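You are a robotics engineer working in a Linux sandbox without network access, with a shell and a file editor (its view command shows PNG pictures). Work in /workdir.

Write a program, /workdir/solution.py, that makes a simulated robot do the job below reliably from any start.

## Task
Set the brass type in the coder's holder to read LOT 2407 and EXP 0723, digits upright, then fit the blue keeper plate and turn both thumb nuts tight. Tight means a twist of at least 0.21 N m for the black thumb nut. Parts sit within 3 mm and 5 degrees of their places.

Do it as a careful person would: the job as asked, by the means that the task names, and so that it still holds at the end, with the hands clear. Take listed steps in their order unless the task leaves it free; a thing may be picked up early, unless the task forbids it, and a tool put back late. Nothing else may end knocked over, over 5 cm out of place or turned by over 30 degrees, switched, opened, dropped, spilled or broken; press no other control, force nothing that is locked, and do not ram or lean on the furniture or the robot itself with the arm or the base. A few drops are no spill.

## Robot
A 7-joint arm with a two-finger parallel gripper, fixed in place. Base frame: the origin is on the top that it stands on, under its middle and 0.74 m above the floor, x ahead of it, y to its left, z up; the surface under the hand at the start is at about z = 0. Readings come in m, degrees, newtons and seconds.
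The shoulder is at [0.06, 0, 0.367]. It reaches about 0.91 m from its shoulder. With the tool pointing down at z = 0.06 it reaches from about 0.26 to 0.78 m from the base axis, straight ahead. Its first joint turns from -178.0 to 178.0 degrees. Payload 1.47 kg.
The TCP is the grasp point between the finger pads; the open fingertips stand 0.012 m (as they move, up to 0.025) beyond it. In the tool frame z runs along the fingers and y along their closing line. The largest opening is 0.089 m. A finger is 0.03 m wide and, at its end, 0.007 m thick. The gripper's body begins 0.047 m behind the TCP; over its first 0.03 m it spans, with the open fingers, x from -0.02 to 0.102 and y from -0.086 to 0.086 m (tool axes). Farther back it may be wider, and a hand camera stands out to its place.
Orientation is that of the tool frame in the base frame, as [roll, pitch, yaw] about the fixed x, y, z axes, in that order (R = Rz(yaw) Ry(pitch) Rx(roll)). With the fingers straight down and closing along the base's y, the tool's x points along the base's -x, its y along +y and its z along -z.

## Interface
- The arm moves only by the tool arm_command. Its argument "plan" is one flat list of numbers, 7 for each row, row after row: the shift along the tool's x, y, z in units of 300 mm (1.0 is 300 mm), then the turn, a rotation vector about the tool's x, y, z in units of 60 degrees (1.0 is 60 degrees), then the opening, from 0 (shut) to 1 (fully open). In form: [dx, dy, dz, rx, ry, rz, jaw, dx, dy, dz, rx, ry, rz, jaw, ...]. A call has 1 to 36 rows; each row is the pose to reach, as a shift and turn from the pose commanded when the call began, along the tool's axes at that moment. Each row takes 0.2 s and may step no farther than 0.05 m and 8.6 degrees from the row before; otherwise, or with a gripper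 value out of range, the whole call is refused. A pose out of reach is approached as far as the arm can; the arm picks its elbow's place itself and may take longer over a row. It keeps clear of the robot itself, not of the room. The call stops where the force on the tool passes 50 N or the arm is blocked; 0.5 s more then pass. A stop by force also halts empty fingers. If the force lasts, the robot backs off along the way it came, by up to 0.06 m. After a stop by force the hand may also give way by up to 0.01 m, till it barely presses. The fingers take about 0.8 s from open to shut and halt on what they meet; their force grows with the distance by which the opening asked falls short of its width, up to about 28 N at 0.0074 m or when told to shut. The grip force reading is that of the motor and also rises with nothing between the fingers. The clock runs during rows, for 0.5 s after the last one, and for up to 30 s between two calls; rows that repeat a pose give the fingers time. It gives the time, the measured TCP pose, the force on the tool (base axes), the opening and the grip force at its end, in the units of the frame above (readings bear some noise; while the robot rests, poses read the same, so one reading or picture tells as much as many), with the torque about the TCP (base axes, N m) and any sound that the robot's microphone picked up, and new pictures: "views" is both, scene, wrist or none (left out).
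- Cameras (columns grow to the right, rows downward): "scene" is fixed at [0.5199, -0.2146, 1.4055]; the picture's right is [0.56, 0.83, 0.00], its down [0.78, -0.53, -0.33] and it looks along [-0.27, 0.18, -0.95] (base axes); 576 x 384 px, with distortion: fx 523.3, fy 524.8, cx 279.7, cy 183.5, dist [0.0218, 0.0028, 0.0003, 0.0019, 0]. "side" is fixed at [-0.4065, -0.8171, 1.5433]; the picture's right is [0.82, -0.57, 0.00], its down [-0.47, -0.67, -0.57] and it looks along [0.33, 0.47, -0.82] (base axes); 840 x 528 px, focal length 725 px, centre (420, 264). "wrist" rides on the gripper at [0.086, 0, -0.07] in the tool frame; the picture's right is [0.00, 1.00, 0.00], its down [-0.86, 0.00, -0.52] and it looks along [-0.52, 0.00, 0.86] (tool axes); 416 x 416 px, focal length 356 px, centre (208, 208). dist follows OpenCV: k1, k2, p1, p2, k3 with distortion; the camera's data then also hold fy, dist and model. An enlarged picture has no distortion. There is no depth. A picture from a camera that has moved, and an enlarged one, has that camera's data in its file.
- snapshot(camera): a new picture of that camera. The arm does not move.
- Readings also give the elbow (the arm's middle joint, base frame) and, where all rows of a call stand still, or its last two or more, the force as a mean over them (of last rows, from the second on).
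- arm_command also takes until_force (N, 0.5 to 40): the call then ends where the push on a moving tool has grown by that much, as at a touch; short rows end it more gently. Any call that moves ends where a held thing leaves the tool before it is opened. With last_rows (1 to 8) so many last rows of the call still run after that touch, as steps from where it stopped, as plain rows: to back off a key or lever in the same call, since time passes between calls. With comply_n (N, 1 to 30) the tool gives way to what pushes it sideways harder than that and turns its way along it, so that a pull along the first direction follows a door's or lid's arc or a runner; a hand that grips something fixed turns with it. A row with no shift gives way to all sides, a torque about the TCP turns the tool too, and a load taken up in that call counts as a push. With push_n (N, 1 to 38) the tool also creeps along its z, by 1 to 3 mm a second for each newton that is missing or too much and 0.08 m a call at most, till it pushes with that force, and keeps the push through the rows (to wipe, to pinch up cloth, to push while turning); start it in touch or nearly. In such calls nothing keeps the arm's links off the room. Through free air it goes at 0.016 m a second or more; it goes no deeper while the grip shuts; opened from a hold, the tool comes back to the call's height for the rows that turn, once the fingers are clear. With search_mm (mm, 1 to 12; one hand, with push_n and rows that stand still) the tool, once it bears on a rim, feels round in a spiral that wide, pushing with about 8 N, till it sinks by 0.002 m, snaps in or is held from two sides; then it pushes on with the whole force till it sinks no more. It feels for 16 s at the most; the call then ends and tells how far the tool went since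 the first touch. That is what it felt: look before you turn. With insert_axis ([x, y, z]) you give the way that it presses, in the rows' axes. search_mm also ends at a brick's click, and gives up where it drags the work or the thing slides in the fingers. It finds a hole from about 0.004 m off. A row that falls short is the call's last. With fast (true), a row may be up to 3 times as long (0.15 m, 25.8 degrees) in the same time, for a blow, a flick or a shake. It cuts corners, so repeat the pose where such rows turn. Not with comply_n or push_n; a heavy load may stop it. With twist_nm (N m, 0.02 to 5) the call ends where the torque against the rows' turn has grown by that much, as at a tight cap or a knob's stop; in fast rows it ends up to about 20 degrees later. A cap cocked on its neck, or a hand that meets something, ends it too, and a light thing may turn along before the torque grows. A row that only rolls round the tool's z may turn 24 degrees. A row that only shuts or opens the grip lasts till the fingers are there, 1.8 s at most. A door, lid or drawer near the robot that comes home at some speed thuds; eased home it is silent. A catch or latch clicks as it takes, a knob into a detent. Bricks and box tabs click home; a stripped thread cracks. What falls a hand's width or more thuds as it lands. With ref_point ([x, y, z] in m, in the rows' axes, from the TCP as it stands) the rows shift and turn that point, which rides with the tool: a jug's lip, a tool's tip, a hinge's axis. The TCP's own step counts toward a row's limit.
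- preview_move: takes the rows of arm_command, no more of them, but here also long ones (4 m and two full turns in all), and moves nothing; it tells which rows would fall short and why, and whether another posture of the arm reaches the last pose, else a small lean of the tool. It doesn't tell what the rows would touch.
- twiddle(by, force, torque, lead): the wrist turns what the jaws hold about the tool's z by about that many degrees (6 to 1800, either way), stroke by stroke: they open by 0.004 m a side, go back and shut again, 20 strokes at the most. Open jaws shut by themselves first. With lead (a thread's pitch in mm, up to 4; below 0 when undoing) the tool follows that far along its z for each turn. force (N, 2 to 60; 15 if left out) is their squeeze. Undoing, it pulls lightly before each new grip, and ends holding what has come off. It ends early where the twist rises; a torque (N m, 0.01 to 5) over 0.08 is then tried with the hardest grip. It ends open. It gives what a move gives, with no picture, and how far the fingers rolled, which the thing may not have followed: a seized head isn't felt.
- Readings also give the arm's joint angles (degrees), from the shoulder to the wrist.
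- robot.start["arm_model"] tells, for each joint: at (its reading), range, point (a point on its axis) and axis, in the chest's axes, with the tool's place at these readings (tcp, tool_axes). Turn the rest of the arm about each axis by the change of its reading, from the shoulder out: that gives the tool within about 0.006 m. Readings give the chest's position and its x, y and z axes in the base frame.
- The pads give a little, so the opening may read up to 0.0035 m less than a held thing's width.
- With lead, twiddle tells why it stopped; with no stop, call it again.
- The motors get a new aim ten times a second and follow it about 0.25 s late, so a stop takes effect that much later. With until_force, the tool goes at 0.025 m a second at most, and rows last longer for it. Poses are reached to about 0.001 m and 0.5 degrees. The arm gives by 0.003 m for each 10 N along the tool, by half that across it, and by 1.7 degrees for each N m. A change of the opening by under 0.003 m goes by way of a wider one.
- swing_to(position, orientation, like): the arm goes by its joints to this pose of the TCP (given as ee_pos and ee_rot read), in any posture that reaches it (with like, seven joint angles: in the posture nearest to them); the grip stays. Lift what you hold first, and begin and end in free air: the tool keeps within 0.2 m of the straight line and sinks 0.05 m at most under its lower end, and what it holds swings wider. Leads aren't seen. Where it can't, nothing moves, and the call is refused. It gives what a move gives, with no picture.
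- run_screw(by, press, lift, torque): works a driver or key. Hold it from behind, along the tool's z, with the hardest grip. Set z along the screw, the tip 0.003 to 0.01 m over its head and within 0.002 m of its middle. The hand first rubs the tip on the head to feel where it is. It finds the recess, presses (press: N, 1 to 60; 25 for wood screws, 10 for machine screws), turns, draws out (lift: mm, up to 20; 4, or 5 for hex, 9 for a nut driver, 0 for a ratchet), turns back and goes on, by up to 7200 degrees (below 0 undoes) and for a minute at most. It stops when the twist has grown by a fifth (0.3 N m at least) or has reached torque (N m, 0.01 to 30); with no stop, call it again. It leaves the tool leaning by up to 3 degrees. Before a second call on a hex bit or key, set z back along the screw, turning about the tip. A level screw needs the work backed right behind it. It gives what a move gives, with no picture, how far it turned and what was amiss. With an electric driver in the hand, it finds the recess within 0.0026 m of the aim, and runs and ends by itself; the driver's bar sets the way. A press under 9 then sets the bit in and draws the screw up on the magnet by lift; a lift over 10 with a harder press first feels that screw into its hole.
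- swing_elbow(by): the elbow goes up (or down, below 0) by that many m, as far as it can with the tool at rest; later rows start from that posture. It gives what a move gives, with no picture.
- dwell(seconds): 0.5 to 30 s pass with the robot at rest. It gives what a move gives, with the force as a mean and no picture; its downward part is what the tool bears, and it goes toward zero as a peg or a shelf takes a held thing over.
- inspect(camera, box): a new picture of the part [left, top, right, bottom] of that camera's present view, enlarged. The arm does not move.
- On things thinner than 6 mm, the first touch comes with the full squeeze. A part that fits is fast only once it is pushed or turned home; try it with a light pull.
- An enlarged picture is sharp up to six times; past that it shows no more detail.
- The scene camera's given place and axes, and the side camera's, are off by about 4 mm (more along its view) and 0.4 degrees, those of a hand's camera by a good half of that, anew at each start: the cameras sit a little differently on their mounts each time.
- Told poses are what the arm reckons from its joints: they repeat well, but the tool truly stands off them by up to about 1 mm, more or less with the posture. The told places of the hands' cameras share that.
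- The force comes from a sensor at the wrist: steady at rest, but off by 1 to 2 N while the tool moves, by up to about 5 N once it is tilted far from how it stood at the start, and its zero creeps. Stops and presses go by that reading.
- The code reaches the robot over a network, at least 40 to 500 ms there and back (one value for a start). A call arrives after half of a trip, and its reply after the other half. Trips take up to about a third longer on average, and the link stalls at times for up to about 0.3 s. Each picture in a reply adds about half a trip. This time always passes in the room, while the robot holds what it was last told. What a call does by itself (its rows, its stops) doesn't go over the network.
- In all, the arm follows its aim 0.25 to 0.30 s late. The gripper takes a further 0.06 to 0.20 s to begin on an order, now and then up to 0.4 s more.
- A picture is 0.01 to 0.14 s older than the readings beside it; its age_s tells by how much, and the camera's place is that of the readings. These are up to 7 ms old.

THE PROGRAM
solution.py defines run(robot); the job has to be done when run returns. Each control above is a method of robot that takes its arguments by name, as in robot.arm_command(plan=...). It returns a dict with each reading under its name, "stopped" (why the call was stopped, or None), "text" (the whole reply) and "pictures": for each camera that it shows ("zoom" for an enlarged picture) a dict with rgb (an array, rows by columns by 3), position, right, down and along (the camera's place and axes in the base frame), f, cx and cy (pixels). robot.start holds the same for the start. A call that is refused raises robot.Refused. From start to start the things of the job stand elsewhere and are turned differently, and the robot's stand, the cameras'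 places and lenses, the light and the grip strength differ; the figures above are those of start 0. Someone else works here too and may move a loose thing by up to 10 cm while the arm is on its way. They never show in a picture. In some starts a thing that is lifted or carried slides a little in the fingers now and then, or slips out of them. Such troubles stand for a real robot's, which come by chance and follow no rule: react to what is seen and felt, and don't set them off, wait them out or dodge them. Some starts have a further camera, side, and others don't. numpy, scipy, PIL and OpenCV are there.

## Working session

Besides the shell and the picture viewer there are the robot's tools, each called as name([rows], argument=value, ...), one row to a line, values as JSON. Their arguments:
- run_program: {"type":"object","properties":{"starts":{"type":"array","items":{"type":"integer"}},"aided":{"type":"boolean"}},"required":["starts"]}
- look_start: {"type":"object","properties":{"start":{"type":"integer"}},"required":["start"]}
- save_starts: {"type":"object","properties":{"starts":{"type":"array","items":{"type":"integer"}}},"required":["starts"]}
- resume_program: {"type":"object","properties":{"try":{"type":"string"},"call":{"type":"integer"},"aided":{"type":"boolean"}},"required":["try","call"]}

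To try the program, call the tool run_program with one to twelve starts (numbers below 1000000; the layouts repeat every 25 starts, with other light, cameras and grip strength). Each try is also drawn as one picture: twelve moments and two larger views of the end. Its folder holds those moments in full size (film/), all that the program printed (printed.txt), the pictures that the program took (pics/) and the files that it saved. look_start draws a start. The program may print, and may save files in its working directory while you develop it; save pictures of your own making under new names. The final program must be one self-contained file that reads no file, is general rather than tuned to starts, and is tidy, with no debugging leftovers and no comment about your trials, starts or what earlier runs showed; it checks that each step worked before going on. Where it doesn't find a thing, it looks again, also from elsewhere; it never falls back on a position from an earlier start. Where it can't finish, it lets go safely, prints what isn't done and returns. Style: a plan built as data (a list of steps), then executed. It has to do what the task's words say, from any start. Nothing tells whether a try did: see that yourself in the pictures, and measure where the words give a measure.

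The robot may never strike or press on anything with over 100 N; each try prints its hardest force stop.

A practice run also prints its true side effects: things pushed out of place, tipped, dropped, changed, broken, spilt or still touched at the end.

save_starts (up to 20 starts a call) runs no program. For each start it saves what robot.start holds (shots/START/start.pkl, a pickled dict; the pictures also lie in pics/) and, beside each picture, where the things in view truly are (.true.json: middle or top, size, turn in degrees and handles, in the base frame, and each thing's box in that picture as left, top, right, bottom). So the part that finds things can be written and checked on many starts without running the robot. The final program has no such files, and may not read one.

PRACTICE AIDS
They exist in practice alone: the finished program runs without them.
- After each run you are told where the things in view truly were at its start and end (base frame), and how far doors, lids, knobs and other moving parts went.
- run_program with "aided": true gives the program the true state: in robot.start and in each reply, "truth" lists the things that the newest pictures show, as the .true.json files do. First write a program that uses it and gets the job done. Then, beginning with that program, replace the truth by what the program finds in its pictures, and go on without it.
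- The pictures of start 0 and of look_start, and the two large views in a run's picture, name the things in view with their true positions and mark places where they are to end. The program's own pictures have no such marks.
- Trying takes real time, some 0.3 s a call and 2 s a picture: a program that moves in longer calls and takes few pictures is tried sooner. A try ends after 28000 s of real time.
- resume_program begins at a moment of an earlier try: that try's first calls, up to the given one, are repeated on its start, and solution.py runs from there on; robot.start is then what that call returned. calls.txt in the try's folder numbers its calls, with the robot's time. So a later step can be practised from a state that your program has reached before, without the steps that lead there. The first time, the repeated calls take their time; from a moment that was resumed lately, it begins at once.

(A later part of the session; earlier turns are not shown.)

```bash
cd /workdir; wc -l src/*.py; cat dev/x.py; cat dev/build.sh
```

```text
   17 src/a_head.py
  147 src/b_geom.py
  111 src/c_kin.py
  114 src/d_things.py
  171 src/e_picture.py
   75 src/f_patterns.py
  206 src/g_small.py
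   85 src/h_arm.py
  343 src/i_cell.py
  294 src/j_eyes.py
  353 src/k_job.py
 1916 total

def _xrun(robot):
    job=Job(robot);cell=job.cell
    th=[t for t in cell.loose('type') if t.digit is None][0]
    for k in range(3):
        r,p=cell.drag(th);a=th.middle
        _rows=Arm.rows
        def rows(s,*a,**k):
            r=_rows(s,*a,**k);print('  ',_mm(s.tool[:3,3]),r['ft_force'],r['stopped']);return r
        Arm.rows=rows
        job.drag(th);Arm.rows=_rows
        th=job.eyes.find('type','2')[0];print('drag',round(lean_of(r.tool)),_mm(p[:3,3]),'moved',_mm(th.middle-a),round(lean_of(th.frame)))
_run=_xrun
cd /workdir; cat src/*.py > solution.py; for f in "$@"; do cat dev/$f.py >> solution.py; done; python3 -W ignore -c "exec(open('solution.py').read())" && wc -l solution.py
```

```bash
cd /workdir; cat src/k_job.py
```

```text
# ------------------------------------------------------------------ doing the job

Part = namedtuple("Part", "name kind digit seat")
ENTRY = {"type": BLOCK_TOP - POCKET_FLOOR, "plate": POCKET_FLOOR + TYPE_HEIGHT - BLOCK_TOP,
         "nut": STUD_TOP - BLOCK_TOP - PLATE_THICKNESS}
SEARCH_WIDTHS_MM, MOST_STROKES = (2, 2, 3, 4), 26
SEAT_TOLERANCE = {"type": 0.008, "plate": 0.0045, "nut": 0.0045}
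BEARING_TWIST, ENOUGH_TWIST, WANTED_TWIST = 0.15, 0.26, 0.34


class Job:
    """The actions that the steps of the plan are made of. Each checks its own result."""

    def __init__(self, robot):
        self.arm = Arm(robot)
        self.cell = Cell(self.arm)
        self.eyes = Eyes(self.cell)
        self.way_out = None
        self.fitted = {}

    def seats(self, part):
        return [self.cell.holder @ part.seat @ way for way in SAME_WAYS[part.kind]]

    def check_hold(self):
        """Make sure that the held thing is still between the fingers."""
        cell = self.cell
        if not -0.0045 < self.arm.width - cell.grasp.width < 0.009:
            thing, cell.held = cell.held, None
            self.eyes.lose(thing, apply(self.arm.tool, cell.in_hand[:3, 3]))
            raise Setback(f"the {thing.kind} is not in the fingers")

    def lower(self, tool, force):
        """Go in from the hover till the tool stands at a pose or touches something; tells how far it fell short."""
        self.arm.slide(tool, stride=0.008, until_force=force)
        return np.linalg.norm(tool[:3, 3] - self.arm.tool[:3, 3])

    def back_out(self):
        if self.way_out is not None:
            self.arm.slide(self.way_out, stride=0.015)
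            self.way_out = None

    def release(self):
        self.arm.grip(self.cell.grasp.width + SPARE_OPENING)
        self.cell.held = None

    def take(self, thing, move):
        """Pick a thing up; tells whether it did, or whether a closer look calls for a new plan."""
        arm, cell = self.arm, self.cell
        arm.grip(move.grasp.width + SPARE_OPENING)
        cell.travel(move.taking.hover, move.taking.joints)
        aim = inverse(thing.frame) @ move.taking.frame
        found = self.eyes.confirm(thing)
        if not found or found.digit != thing.digit:
            return False
        reach = cell.reach(found, found.frame @ aim, move.grasp, cell.obstacles(but=found))
        if not reach or np.any(np.greater(difference(reach.hover, arm.tool), (0.015, 12))):
            return False
        self.way_out = reach.hover
        with cell.trying(move.taking.joints):
            arm.slide(reach.hover)
            arm.slide(nudge_toward(reach.tool, reach.hover, 0.03))
            arm.settle(nudge_toward(reach.tool, reach.hover, 0.03))
            if self.lower(reach.tool, 7) > 0.003:
                raise Setback(f"the hand did not get down to the {thing.kind}")
        arm.grip(0)
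        cell.held, cell.grasp = found, move.grasp
        self.check_hold()
        self.back_out()
        self.check_hold()
        return True

    def set_down(self, *choices):
        """Leave the held thing at a pose out of the first list of poses that the hand can reach."""
        cell, thing = self.cell, self.cell.held
        for reach in (reach for frames in choices for reach in cell.reaches(thing, frames, cell.grasp)):
            cell.travel(reach.hover, reach.joints)
            self.way_out = reach.hover
            self.arm.slide(nudge_toward(reach.tool, reach.hover, 0.02))
            self.lower(raised(reach.tool, -LEAVING_GAP - 0.004), 3)
            self.check_hold()
            self.release()
            self.eyes.lose(thing, Thing(thing.kind, reach.frame).middle)
            self.back_out()
            return
        raise Setback(f"there is no place to leave the {thing.kind}")

    def drag(self, thing):
        """Pull a thing that cannot be grasped toward the open, if there is a way."""
        arm, (reach, pull) = self.arm, self.cell.drag(thing) or (None, None)
        if reach:
            arm.grip(0)
            self.cell.travel(reach.hover, reach.joints)
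            self.eyes.lose(thing, thing.middle)
            self.way_out = reach.hover
            arm.slide(nudge_toward(reach.tool, reach.hover, 0.02))
            self.lower(raised(reach.tool, -0.006), 3)
            arm.slide(pull @ arm.tool, stride=0.005, until_force=15)
            self.way_out = pose(reach.hover[:3, 3] - reach.tool[:3, 3]) @ arm.tool
            self.back_out()

    def fetch(self, part):
        """Get a part into the hand, held so that it can go into its seat."""
        for _ in range(12):
            things = self.eyes.find(part.kind, part.digit)
            for thing in things:
                move = Errand(self.cell, thing, self.seats(part)).plan()
                if move:
                    break
            else:
                for place in (self.cell.holder[:3, 3], things[0].middle):
                    self.eyes.review(place)
                raise Setback(f"the {part.kind} is out of the hand's reach")
            if self.take(thing, move):
                if move.aside is None:
                    return
                self.set_down([move.aside])
        raise Setback(f"the {part.kind} could not be taken")

    def measure_grasp(self):
        """See how the held thing really sits in the fingers."""
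        cell = self.cell
        frame, digit = self.eyes.measure(cell.held.kind, self.arm.tool @ cell.in_hand, slack=0.3)
        if frame is None or digit != cell.held.digit:
            raise Setback(f"the {cell.held.kind} does not sit in the fingers as it should")
        cell.grasp = cell.grasp._replace(tool=inverse(frame) @ self.arm.tool)

    def bring(self, part):
        """Carry the held part over its seat; gives the seat as it will lie in it, in the holder's frame."""
        cell = self.cell
        for reach in cell.reaches(cell.held, self.seats(part), cell.grasp, seating=True)[:1]:
            cell.travel(reach.hover, reach.joints)
            self.way_out = reach.hover
            return inverse(cell.holder) @ reach.frame
        raise Setback(f"the {part.kind} cannot be brought to its seat")

    def height_over(self, seat):
        return (inverse(seat) @ self.arm.tool @ self.cell.in_hand)[2, 3]

    def press_in(self, seat, depth, force):
        """Line the held thing up over a seat and lower it to a depth below its entry, or till it touches."""
        arm, cell = self.arm, self.cell
        self.measure_grasp()
        if not cell.reach(cell.held, seat, cell.grasp, cell.obstacles(), seating=True, least=0.0003):
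            raise Setback(f"the {cell.held.kind} has slid too far in the fingers")
        entry = raised(seat, ENTRY[cell.held.kind] + 0.003) @ cell.grasp.tool
        arm.slide(entry, stride=0.01, until_force=15)
        arm.settle(entry, cell.in_hand[:3, 3])
        arm.slide(raised(arm.tool, -0.003 - depth), stride=0.002, until_force=force)
        self.check_hold()

    def leave(self, part, frame):
        """Let go of the held thing in its seat."""
        self.fitted[part.name] = self.cell.held
        self.cell.held.frame, self.cell.held.placed = frame, True
        self.release()

    def in_seat(self, part):
        thing = self.fitted.get(part.name)
        return thing if thing and thing.placed else None

    def check_seat(self, part, highest=0.0):
        """Make sure by eye that a part sits in its seat or up to a height above it; gives its pose as seen."""
        thing = self.fitted[part.name]
        for _ in itertools.chain([None], self.eyes.circle(thing.middle)):
            frame, digit = self.eyes.measure(part.kind, thing.frame)
            if frame is not None and digit == part.digit:
                level = np.clip(frame[2, 3], part.seat[2, 3], part.seat[2, 3] + highest)
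                distance, angle = difference(frame, raised(thing.frame, level - thing.frame[2, 3]))
                if distance < SEAT_TOLERANCE[part.kind] and angle < 7:
                    return frame
        thing.placed = False
        self.eyes.lose(thing, thing.middle)
        raise Setback(f"{part.name} does not show in its seat")

    def survey(self):
        self.eyes.survey()

    def bring_out(self, part):
        """Move hemmed-in or fallen type to a free place while the holder is still empty."""
        for thing in self.eyes.find(part.kind, part.digit):
            move = thing in self.cell.things and Errand(self.cell, thing, self.seats(part)).plan()
            if move and move.aside is not None:
                if not self.take(thing, move):
                    raise Setback(f"the {part.kind} is not quite where it was")
                self.set_down([move.aside])

    def fit(self, part):
        """Put a piece of type or the plate into its seat, feeling round for it if it meets a rim."""
        arm, cell, entry = self.arm, self.cell, ENTRY[part.kind]
        self.fetch(part)
        seat = self.bring(part)
        if part.kind == "type":
            self.eyes.measure_holder()
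        seat = cell.holder @ seat
        for width in SEARCH_WIDTHS_MM:
            self.press_in(seat, entry + 0.002, 6)
            if entry / 2 < self.height_over(seat) < entry + 0.003:
                arm.rows([np.eye(4)] * 2, push_n=8, search_mm=width, insert_axis=(-arm.tool[2, :3]).tolist())
            if self.height_over(seat) < entry / 2:
                break
            arm.slide(raised(arm.tool, 0.008), stride=0.003)
        else:
            raise Setback(f"{part.name} does not go in")
        arm.slide(raised(arm.tool, -max(self.height_over(seat), 0)), stride=0.002, until_force=6)
        self.leave(part, seat)
        self.back_out()
        self.check_seat(part)

    def proofread(self, *parts):
        """Read the whole text once more; a piece that is not right is set afresh."""
        for part in parts:
            if not self.in_seat(part):
                self.fit(part)
        if not self.cell.look_at(apply(self.cell.holder, 0.05 * UP), distances=(0.24, 0.3, 0.38)):
            raise Setback("the text cannot be seen")
        for part in parts:
            self.check_seat(part)

    def stroke(self, middle, **options):
        """Turn the gripped nut down its thread, about a point; tells whether nothing stopped it."""
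        tool = self.arm.tool
        steps = [inverse(tool) @ flat(*middle - THREAD_PITCH * angle / 360 * UP, -angle) @ pose(-middle) @ tool
                 for angle in np.linspace(0, STROKE, 17)[1:]]
        return not self.arm.rows(steps, **options)["stopped"]

    def start_nut(self, part):
        """Put a nut on its stud and give it the first stroke."""
        arm, cell = self.arm, self.cell
        self.fetch(part)
        seat = cell.holder @ self.bring(part)
        self.press_in(seat, 0.004, 3)
        if abs(self.height_over(seat) - ENTRY["nut"]) > 0.003:
            raise Setback(f"{part.name} did not meet its stud")
        self.stroke((arm.tool @ cell.in_hand)[:3, 3])
        self.check_hold()
        self.leave(part, raised(seat, ENTRY["nut"] - 0.001))
        self.back_out()

    def wrench(self, zero):
        """Turn the gripped nut on in small steps till the wrist feels the wanted twist; gives the most it felt."""
        twists = [0.0]
        while twists[-1] < WANTED_TWIST and len(twists) <= STROKE / 4:
            self.arm.rows([turn("z", 1.5), turn("z", 3)])
            twists.append(self.arm.twist - zero)
        return max(twists)

    def tighten(self, part):
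        """Run a nut down its stud, stroke by stroke, till it bears on the plate, then wrench it tight."""
        arm, cell = self.arm, self.cell
        if not self.in_seat(part):
            self.start_nut(part)
        nut, grasp = self.in_seat(part), seating_grasps("nut")[0]
        reach = next(iter(cell.reaches(nut, self.seats(part), grasp, seating=True)), None)
        if not reach:
            raise Setback(f"there is no room to turn {part.name}")
        seen, floor = self.check_seat(part, ENTRY["nut"]), part.seat[2, 3]
        arm.grip(grasp.width + SPARE_OPENING)
        cell.travel(reach.hover, reach.joints)
        nut.frame = flat(*seen[:2, 3], np.clip(seen[2, 3], floor, floor + ENTRY["nut"]), yaw_of(reach.frame))
        bearing = tight = False
        for _ in range(MOST_STROKES):
            start = nut.frame @ grasp.tool
            self.way_out = raised(start, HOVER)
            with cell.trying(reach.joints):
                arm.slide(start, stride=0.01)
                arm.settle(start)
                if difference(start, arm.tool)[0] > 0.003:
                    raise Setback(f"the hand did not get down to {part.name}")
            zero = arm.twist
            arm.grip(0)
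            if bearing:
                bearing, tight = False, self.wrench(zero) > ENOUGH_TWIST
            else:
                bearing = not self.stroke(arm.tool[:3, 3], twist_nm=BEARING_TWIST)
                nut.frame[2, 3] = max(floor, nut.frame[2, 3] - THREAD_PITCH * STROKE / 360)
            arm.grip(grasp.width + SPARE_OPENING)
            if tight:
                break
        self.way_out = raised(arm.tool, HOVER)
        self.back_out()
        if self.check_seat(part, ENTRY["nut"])[2, 3] > floor + 0.003 or not tight:
            raise Setback(f"{part.name} does not come tight")

    def withdraw(self):
        self.arm.slide(raised(self.arm.tool, 0.05))

    def recover(self):
        """Come away from a setback with an empty hand."""
        cell = self.cell
        if cell.held:
            with contextlib.suppress(Setback):
                self.check_hold()
        if not cell.held and self.way_out is not None and self.arm.opening == 0:
            self.arm.grip(self.arm.width + SPARE_OPENING)
        self.back_out()
        if cell.held:
            self.set_down(*(frames for rest in RESTS[cell.held.kind] for frames in cell.free_places(cell.held, rest)))

    def let_go(self):
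        """Give up: leave what is held on a free place, or else gently on whatever lies below it."""
        with contextlib.suppress(Setback):
            self.recover()
        if self.cell.held:
            with contextlib.suppress(Setback):
                self.way_out = self.arm.tool
                self.lower(raised(self.arm.tool, -self.height_over(np.eye(4))), 3)
                self.release()
                self.back_out()


# ------------------------------------------------------------------ the plan

Step = namedtuple("Step", "name action parts")
LOT, EXP = "2407", "0723"
PLACES = [f"place {place} of {row}" for row in ("LOT", "EXP") for place in (1, 2, 3, 4)]
TYPE = [Part(f"the {digit} in {place}", "type", digit, pocket) for digit, place, pocket in zip(LOT + EXP, PLACES, POCKETS)]
PLATE = Part("the keeper plate", "plate", None, shift(z=BLOCK_TOP))
NUTS = [Part(f"the {side} thumb nut", "nut", None, shift(x, 0, BLOCK_TOP + PLATE_THICKNESS))
        for side, x in (("left", -STUD_OFFSET), ("right", STUD_OFFSET))]
TRIES = 8

PLAN = [
    Step("find the holder and the parts", Job.survey, []),
    *[Step(f"make room to take {part.name}", Job.bring_out, [part]) for part in TYPE],
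    *[Step(f"set {part.name}", Job.fit, [part]) for part in TYPE],
    Step("read the text over", Job.proofread, TYPE),
    Step(f"fit {PLATE.name}", Job.fit, [PLATE]),
    *[Step(f"tighten {part.name}", Job.tighten, [part]) for part in NUTS],
    Step("take the hand clear", Job.withdraw, []),
]


def carry_out(job, step):
    """Try a step till it has worked; tells whether it did."""
    for _ in range(TRIES):
        try:
            job.recover()
            step.action(job, *step.parts)
            return True
        except Setback as setback:
            print(f"Setback ({step.name}): {setback}")
    return False


def run(robot):
    job = Job(robot)
    for index, step in enumerate(PLAN):
        if not carry_out(job, step):
            job.let_go()
            print("Not done:", "; ".join(left.name for left in PLAN[index:]))
            return
    print(f"Done: the holder reads LOT {LOT} and EXP {EXP}, the plate is on and both nuts are tight.")
```

```bash
cd /workdir; cat src/i_cell.py
```

```text
# ------------------------------------------------------------------ planning among the things

HOVER, SPARE_OPENING, TIGHT_GAP, TRAVEL_GAP, LEAVING_GAP = 0.07, 0.013, 0.0015, 0.018, 0.003
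TALLEST_THING, TALLEST_PART, DRAG_LENGTH, STROKE = 0.32, 0.042, 0.05, 120
JOINT_WEIGHTS = np.array([1, 1, 1, 1, 0.6, 0.6, 0.3])
DETOUR_MEAN, DETOUR_SPREAD = np.array([(0, -25, 0, -25, 0, 0, 0), (20, 15, 20, 15, 25, 25, 40)])
Reach = namedtuple("Reach", "frame tool hover joints awkward")
Move = namedtuple("Move", "grasp taking aside")


def raised(frame, height):
    return shift(z=height) @ frame


def joint_span(a, b):
    return np.abs((a - b) * JOINT_WEIGHTS).max(-1)


def skewed(tools, angle):
    """Poses of the tool, each turned about the upright through its fingertips."""
    pivots = tools[:, :3, 3] + 0.02 * tools[:, :3, 2]
    result = turn("z", angle) @ tools
    result[:, :3, 3] += pivots - apply(turn("z", angle), pivots)
    return result


def hand_costs(tools, widths, obstacles):
    """How ill each pose of the open hand suits: the less it leans and the more room it has, the better."""
    leans, rolls, gaps = 180 - lean_of(tools), np.abs(tools[:, 2, 1]), np.zeros(len(tools))
    for width in set(widths):
        which = (widths == width) & (rolls < 0.45) & (leans < 72)
        gaps[which] = hand_gaps(tools[which], width + SPARE_OPENING, obstacles, 13)
    costs = np.maximum(leans - 40, 0) / 30 + leans / 150 + 2 * rolls + 150 * np.maximum(0.004 - gaps, 0)
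    return np.where(gaps > TIGHT_GAP, costs, np.inf)


class Cell:
    """What is known of the bench, and moves that keep clear of it."""

    def __init__(self, arm):
        self.arm, self.model = arm, arm.model
        self.things = []
        self.held, self.grasp = None, None
        self.bad_postures = []
        self.random = np.random.default_rng(0)

    def all(self, *kinds):
        return [thing for thing in self.things if thing.kind in kinds]

    def loose(self, *kinds):
        return [thing for thing in self.all(*kinds) if not thing.placed and thing is not self.held]

    def boxes(self, things):
        return np.concatenate([NOTHING] + [thing.boxes for thing in things if thing is not self.held])

    @property
    def holder(self):
        return self.all("holder")[0].frame

    @property
    def screens(self):
        return np.concatenate([STAND] + [moved(leaflet.frame, LEAFLET_PRINT) for leaflet in self.all("leaflet")])

    @property
    def in_hand(self):
        """The pose of the held thing in the tool frame."""
        return inverse(self.grasp.tool)

    @property
    def load(self):
        return moved(self.in_hand, SHAPES[self.held.kind]) if self.held else NOTHING

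    def obstacles(self, but=None):
        return np.concatenate([BENCH, grown(STAND, 0.001), COLUMN, self.boxes(thing for thing in self.things if thing is not but)])

    def on_bench(self, point, margin=0.0):
        local = apply(inverse(self.holder), point)
        return abs(local[0]) < 0.65 - margin and abs(local[1]) < 0.39 - margin

    def level_at(self, point, kinds=tuple(BASE_BOXES)):
        """The height of the bench, or of what stands on it, under a point."""
        bases = np.concatenate([BENCH, *(thing.boxes[:BASE_BOXES[thing.kind]] for thing in self.all(*kinds)
                                         if thing is not self.held)])
        return 0.2 - ray_depths(np.append(point[:2], 0.2), -UP[None], bases)[0]

    def arm_gaps(self, joints):
        """The gap between the arm's links and the furniture, for each row of joint angles."""
        _, middles, radii = self.model.balls(joints)
        outer = np.concatenate([BENCH, self.boxes(self.all("leaflet", "wall")), STAND[1:2]])
        gaps = point_gaps(middles.reshape(-1, 3), outer).min(1).reshape(len(middles), -1) - radii
        own = point_gaps(middles[:, 5:].reshape(-1, 3), np.concatenate([STAND, COLUMN])).min(1)
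        return np.minimum(gaps.min(1), (own.reshape(len(middles), -1) - radii[5:]).min(1))

    def room(self, joints, opening):
        """The gap round the arm, the hand and its load, for each row of joint angles.

        Low down there may be things that have not been seen yet.
        """
        tools = self.model.forward(joints)[0]
        hand = swept(tools, np.concatenate([hand_boxes(opening), self.load]))
        above = corners(hand)[..., 2].min(1) - (TALLEST_PART if self.all("leaflet") else TALLEST_THING)
        gaps = np.minimum(box_gaps(hand, self.obstacles(), 0.03), np.maximum(above, above / 10))
        return np.minimum(self.arm_gaps(joints), gaps.reshape(len(tools), -1).min(1))

    def reach(self, thing, frame, grasp, obstacles, seating=False, least=TIGHT_GAP):
        """How the hand can take or leave a thing at a pose, or None.

        For seating it has to come straight down, and with a nut it needs room for a stroke.
        A reach is awkward if it begins close to the robot's stand or swings the joints far.
        """
        tool = frame @ grasp.tool
        if np.linalg.norm(apply(tool, -0.27 * UP) - self.model.shoulder) > 0.72:
            return None
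        stroke = STROKE + 10 if seating and thing.kind == "nut" else 0
        hand = hand_boxes(grasp.width + SPARE_OPENING)
        hand = np.concatenate([hand_boxes(grasp.width)[:4], hand[:4], grown(hand[4:], 0.002)])
        hand = swept([tool @ turn("z", roll) for roll in range(0, stroke + 1, 10)], hand)
        if box_gap(hand, obstacles, 0.005) < least:
            return None
        postures = [joints for joints in self.model.postures([tool])[0]
                    if self.arm_gaps(joints) > 0.003 and joints[6] + stroke < self.model.high[6] - 5]
        body = moved(frame, SHAPES[thing.kind])
        ways = [UP, -tool[:3, 2], unit(UP / 2 - tool[:3, 2] * (1, 1, 0))]
        found = []
        for way in ways[:1 if seating else 3] if postures else ():
            steps = [pose(way * length) for length in np.linspace(0.01, HOVER, 7)]
            if box_gap(swept(steps, hand), obstacles, 0.005) < least:
                continue
            if not seating and box_gap(swept(steps[2:], body), obstacles, 0.005) < least:
                continue
            joints, good = postures, True
            for step in steps[::2]:
                joints, fine = self.model.solve(step @ tool, joints, 6)
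                good &= fine
            cramped = box_gap(moved(steps[-1], hand), np.concatenate([STAND, COLUMN])) < 0.018
            for low, high in zip(np.array(postures)[good], joints[good]):
                if self.arm_gaps(high) > 0.003:
                    awkward = (cramped or joint_span(low, high) > 32) + self.failures(high)
                    found.append(Reach(frame, tool, steps[-1] @ tool, high, awkward))
                    if not awkward:
                        return found[-1]
        return min(found, key=lambda reach: reach.awkward, default=None)

    def failures(self, joints):
        """How often a move has failed in about this posture."""
        return sum(int(joint_span(joints, other) < 15) for other in self.bad_postures)

    @contextlib.contextmanager
    def trying(self, joints):
        """Remember a posture in which a move fails."""
        try:
            yield
        except Setback:
            self.bad_postures.append(joints)
            raise

    def effort(self, joints):
        """How far off a posture is; one with the wrist turned over or near its stop counts as far."""
        return joint_span(joints, self.arm.joints) + abs(joints[4]) + 30 * (abs(joints[6]) > 165)

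    def reaches(self, thing, frames, grasp, **options):
        """The ways to take or leave a thing at equally good poses, the easiest first."""
        obstacles = self.obstacles(but=thing)
        found = filter(None, (self.reach(thing, frame, grasp, obstacles, **options) for frame in frames))
        return sorted(found, key=lambda reach: (reach.awkward, self.effort(reach.joints)))

    def route(self, end):
        """Postures that lead to the given one clear of everything, from trees of moves grown at both ends.

        A load is kept low; the longer the search lasts, the higher it may go.
        """
        ends = np.array([self.arm.joints, end])
        room = self.room(ends, self.arm.width)
        least = np.minimum(room, 0.6 * room) - 0.001
        ceiling = self.model.forward(ends)[0][:, 2, 3].max() + (0.04 if self.held else np.inf)

        def clear(a, b):
            joints = np.linspace(a, b, int(joint_span(a, b) / 2) + 4)
            wanted = np.minimum(TRAVEL_GAP, (least + 0.0006 * joint_span(joints[:, None], ends)).min(1))
            return self.model.forward(joints)[0][:, 2, 3].max() < ceiling and all(
                (self.room(joints[k::4], self.arm.width) > wanted[k::4]).all() for k in range(4))

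        trees = [[ends[0]]], [[ends[1]]]
        for attempt in range(1500):
            ceiling += 0.0005
            tree, other = trees[attempt % 2], trees[1 - attempt % 2]
            if attempt:
                aim = ends[0] + self.random.random() * (ends[1] - ends[0])
                aim += self.random.normal(DETOUR_MEAN, DETOUR_SPREAD) * self.random.uniform(0, 1.5)
                aim = np.clip(aim, self.model.low + 8, self.model.high - 8)
                path = min(tree, key=lambda path: joint_span(path[-1], aim))
                aim = path[-1] + (aim - path[-1]) * min(1, self.random.uniform(8, 40) / joint_span(path[-1], aim))
                if not clear(path[-1], aim):
                    continue
                tree.append(path + [aim])
            rest = min(other, key=lambda path: joint_span(path[-1], tree[-1][-1]))
            if clear(tree[-1][-1], rest[-1]):
                break
        else:
            raise Setback("there is no clear way for the arm")
        path, route = (tree[-1] + rest[::-1])[::-1 if attempt % 2 else 1], []
        while len(path) > 1:
            far = next(k for k in range(len(path) - 1, 0, -1) if k == 1 or clear(path[0], path[k]))
            route += list(np.linspace(path[0], path[far], int(joint_span(path[0], path[far]) / 55) + 2)[1:])
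            path = path[far:]
        return route

    def travel(self, goal, joints):
        """Swing to a pose and posture; a swing that the robot refuses is made in halves."""
        with self.trying(joints):
            route = self.route(joints)
            while route:
                try:
                    if not self.arm.swing(self.model.forward(route[0])[0][0] if route[1:] else goal, route[0]):
                        raise Setback("the arm was stopped on its way")
                    route.pop(0)
                except Refusal:
                    if joint_span(route[0], self.arm.joints) < 6 or len(route) > 30:
                        raise
                    route.insert(0, (route[0] + self.arm.joints) / 2)

    def look_at(self, point, distances=(0.38, 0.28, 0.5), slants=(10, 25, 40, -10, -30), yaws=range(0, 360, 20)):
        """Bring the camera to a clear view of a point, slanted from upright; tells whether it could."""
        lean = np.degrees(np.arccos(self.arm.mount[2, 2]))
        views = list(itertools.product(slants, yaws))
        for distance in distances:
            aim = pose(-apply(self.arm.mount, distance * UP))
            tools = [flat(*point, yaw) @ turn("x", 180) @ turn("y", lean - slant) @ aim for slant, yaw in views]
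            options = [(abs(slant) + self.effort(joints) / 4 + 50 * self.failures(joints), tool, joints)
                       for (slant, _), tool, group in zip(views, tools, self.model.postures(tools)) for joints in group]
            for _, tool, joints in sorted(options, key=lambda option: option[0]):
                view = self.arm.view_from(tool, grown(self.screens, 0.012))
                if self.room(joints, FULL_OPENING) > 0.025 and view.shows(point)[0]:
                    self.travel(tool, joints)
                    if self.arm.opening < FULL_OPENING:
                        self.arm.grip(FULL_OPENING)
                    return True
        return False

    def openness(self, thing, places):
        """How much room a thing and the hand above it would have at each of the places (x, y)."""
        obstacles, points = self.obstacles(but=thing)[1:], np.column_stack([places, np.full(len(places), 0.03)])
        return np.minimum(point_gaps(points, obstacles).min(1) - thing.radius,
                          point_gaps(points + 0.13 * UP, obstacles).min(1) - 0.08)

    def free_places(self, thing, rest):
        """Poses for a thing over free, handy parts of the bench: for each of a few places, every turn."""
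        ring = np.concatenate([self.model.hub + radius * compass(range(-100, 101, 5))
                               for radius in np.arange(0.32, 0.61, 0.035)])
        places = [place for place, room in zip(ring, self.openness(thing, ring))
                  if room > 0.035 and self.on_bench((*place, 0), thing.radius + 0.07)]
        places.sort(key=lambda place: np.linalg.norm(place - thing.middle[:2]))
        return [[resting(thing.kind, rest, (*place, yaw), LEAVING_GAP) for yaw in range(0, 360, 30)]
                for place in places[:30:6]]

    def drag(self, thing):
        """How the shut fingertips can press on a thing and pull it toward the open: the reach and the pull, or None."""
        points, obstacles = corners(thing.boxes).reshape(-1, 3), self.obstacles(but=thing)
        top = points[points[:, 2] > points[:, 2].max() - 0.003].mean(0)
        pulls = DRAG_LENGTH * compass(range(0, 360, 20))
        radii = np.linalg.norm(top[:2] + pulls - self.model.hub, axis=1)
        merits = np.minimum(self.openness(thing, top[:2] + pulls), 0.05) - np.abs(radii - 0.45) / 4
        for pull in pulls[np.argsort(-merits)[:9]]:
            steps = [shift(*share * pull) for share in np.linspace(0.15, 1, 7)]
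            if box_gap(swept(steps, moved(shift(z=0.003), thing.boxes)), obstacles, 0.005) < 0:
                continue
            for tilt, yaw in itertools.product((0, 20, -20, 40, -40, 60, -60), range(0, 360, 30)):
                tool = (flat(*top, yaw) @ turn("x", 180) @ turn("y", tilt)
                        @ shift(np.sign(tilt) * FINGER_HALF_WIDTH, 0, -fingertip(0)))
                if box_gap(swept(steps, moved(tool, hand_boxes(0))), obstacles, 0.005) > TIGHT_GAP:
                    reach = self.reach(thing, thing.frame, Grasp(inverse(thing.frame) @ tool, 0, 0), obstacles)
                    if reach and reach.awkward < 2:
                        return reach, steps[-1]
        return None


class Errand:
    """The search for the moves that bring one thing to its seat."""

    def __init__(self, cell, thing, seats):
        self.cell, self.thing, self.tolerated = cell, thing, 0
        self.finals = seating_grasps(thing.kind)
        self.seatings = cache(lambda index: cell.reaches(thing, seats, self.finals[index], seating=True))

    def reaches(self, frames, grasp):
        return [reach for reach in self.cell.reaches(self.thing, frames, grasp) if reach.awkward <= self.tolerated]

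    def direct_move(self, frame):
        """The best move that takes the thing with a grasp which also serves to seat it, or None."""
        best, least = None, np.inf
        for index, grasp in enumerate(self.finals if lean_of(frame) < 12 else ()):
            takings = grasp.cost < least and self.reaches(self.thing.ways(frame), grasp)
            if takings and self.seatings(index):
                taking, seating = takings[0], self.seatings(index)[0]
                turns_over = (abs(taking.joints[4]) > 70) != (abs(seating.joints[4]) > 70)
                cost = grasp.cost + 0.4 * (turns_over + seating.awkward)
                best, least = (Move(grasp, taking, None), cost) if cost < least else (best, least)
        return best

    def turning_grasps(self, frame, rest):
        """Pairs of a pose and a grasp that suit the thing both as it lies and at rest on the bench, best first.

        A thing that is only to be shifted may be pinched askew.
        """
        kind, table, best = self.thing.kind, all_grasps(self.thing.kind), {}
        tools, widths, costs = (np.array(column) for column in zip(*table))
        costs = costs + 8 * widths + hand_costs(resting(kind, rest, (0, 0, 0), LEAVING_GAP) @ tools, widths, BENCH)
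        usable = np.flatnonzero(np.isfinite(costs))
        obstacles = np.concatenate([self.cell.obstacles(but=self.thing), moved(frame, SHAPES[kind])])
        skews = (0, -12, 12, -25, 25) if kind == "type" and rest[2, :3] @ frame[2, :3] > 0.95 else (0,)
        options = []
        for way, skew in itertools.product(self.thing.ways(frame), skews):
            takings = skewed(way @ tools[usable], skew)
            options += zip(costs[usable] + hand_costs(takings, widths[usable], obstacles) + abs(skew) / 25, usable, takings)
        for _, index, tool in sorted((option for option in options if option[0] < np.inf), key=lambda option: option[0]):
            best.setdefault((widths[index], *np.round(tool[:3, 1:3].ravel(), 1)), (tool @ inverse(tools[index]), table[index]))
        return best.values()

    def moves_aside(self, frame, rest):
        """Some moves that leave the thing at rest on a free place."""
        takings = ((grasp, taking) for way, grasp in self.turning_grasps(frame, rest) for taking in self.reaches([way], grasp))
        places = self.cell.free_places(self.thing, rest)
        for grasp, taking in itertools.islice(takings, 4):
            leavings = (reach for frames in places for reach in self.reaches(frames, grasp)[:9:2])
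            yield from (Move(grasp, taking, reach.frame) for reach in itertools.islice(leavings, 6))

    def first_move(self, frame, rests):
        """The first of the fewest moves that lead from a pose to the seat by way of the given rests, or None."""
        moves = (move for count, rest in enumerate(rests) for move in self.moves_aside(frame, rest)
                 if self.first_move(raised(move.aside, -LEAVING_GAP), rests[:count]))
        return self.direct_move(frame) or next(moves, None)

    def plan(self):
        """The first move of the least awkward way to the seat, or None."""
        frame = self.thing.frame
        own = max(RESTS[self.thing.kind], key=lambda rest: rest[2, :3] @ frame[2, :3])
        rests = [np.eye(4), turn("y", 90), own] if lean_of(own) > 135 else [np.eye(4), own]
        for self.tolerated in (0, 1, np.inf) if any(map(self.seatings, range(len(self.finals)))) else ():
            move = self.first_move(frame, rests)
            if move:
                return move
        return None
```

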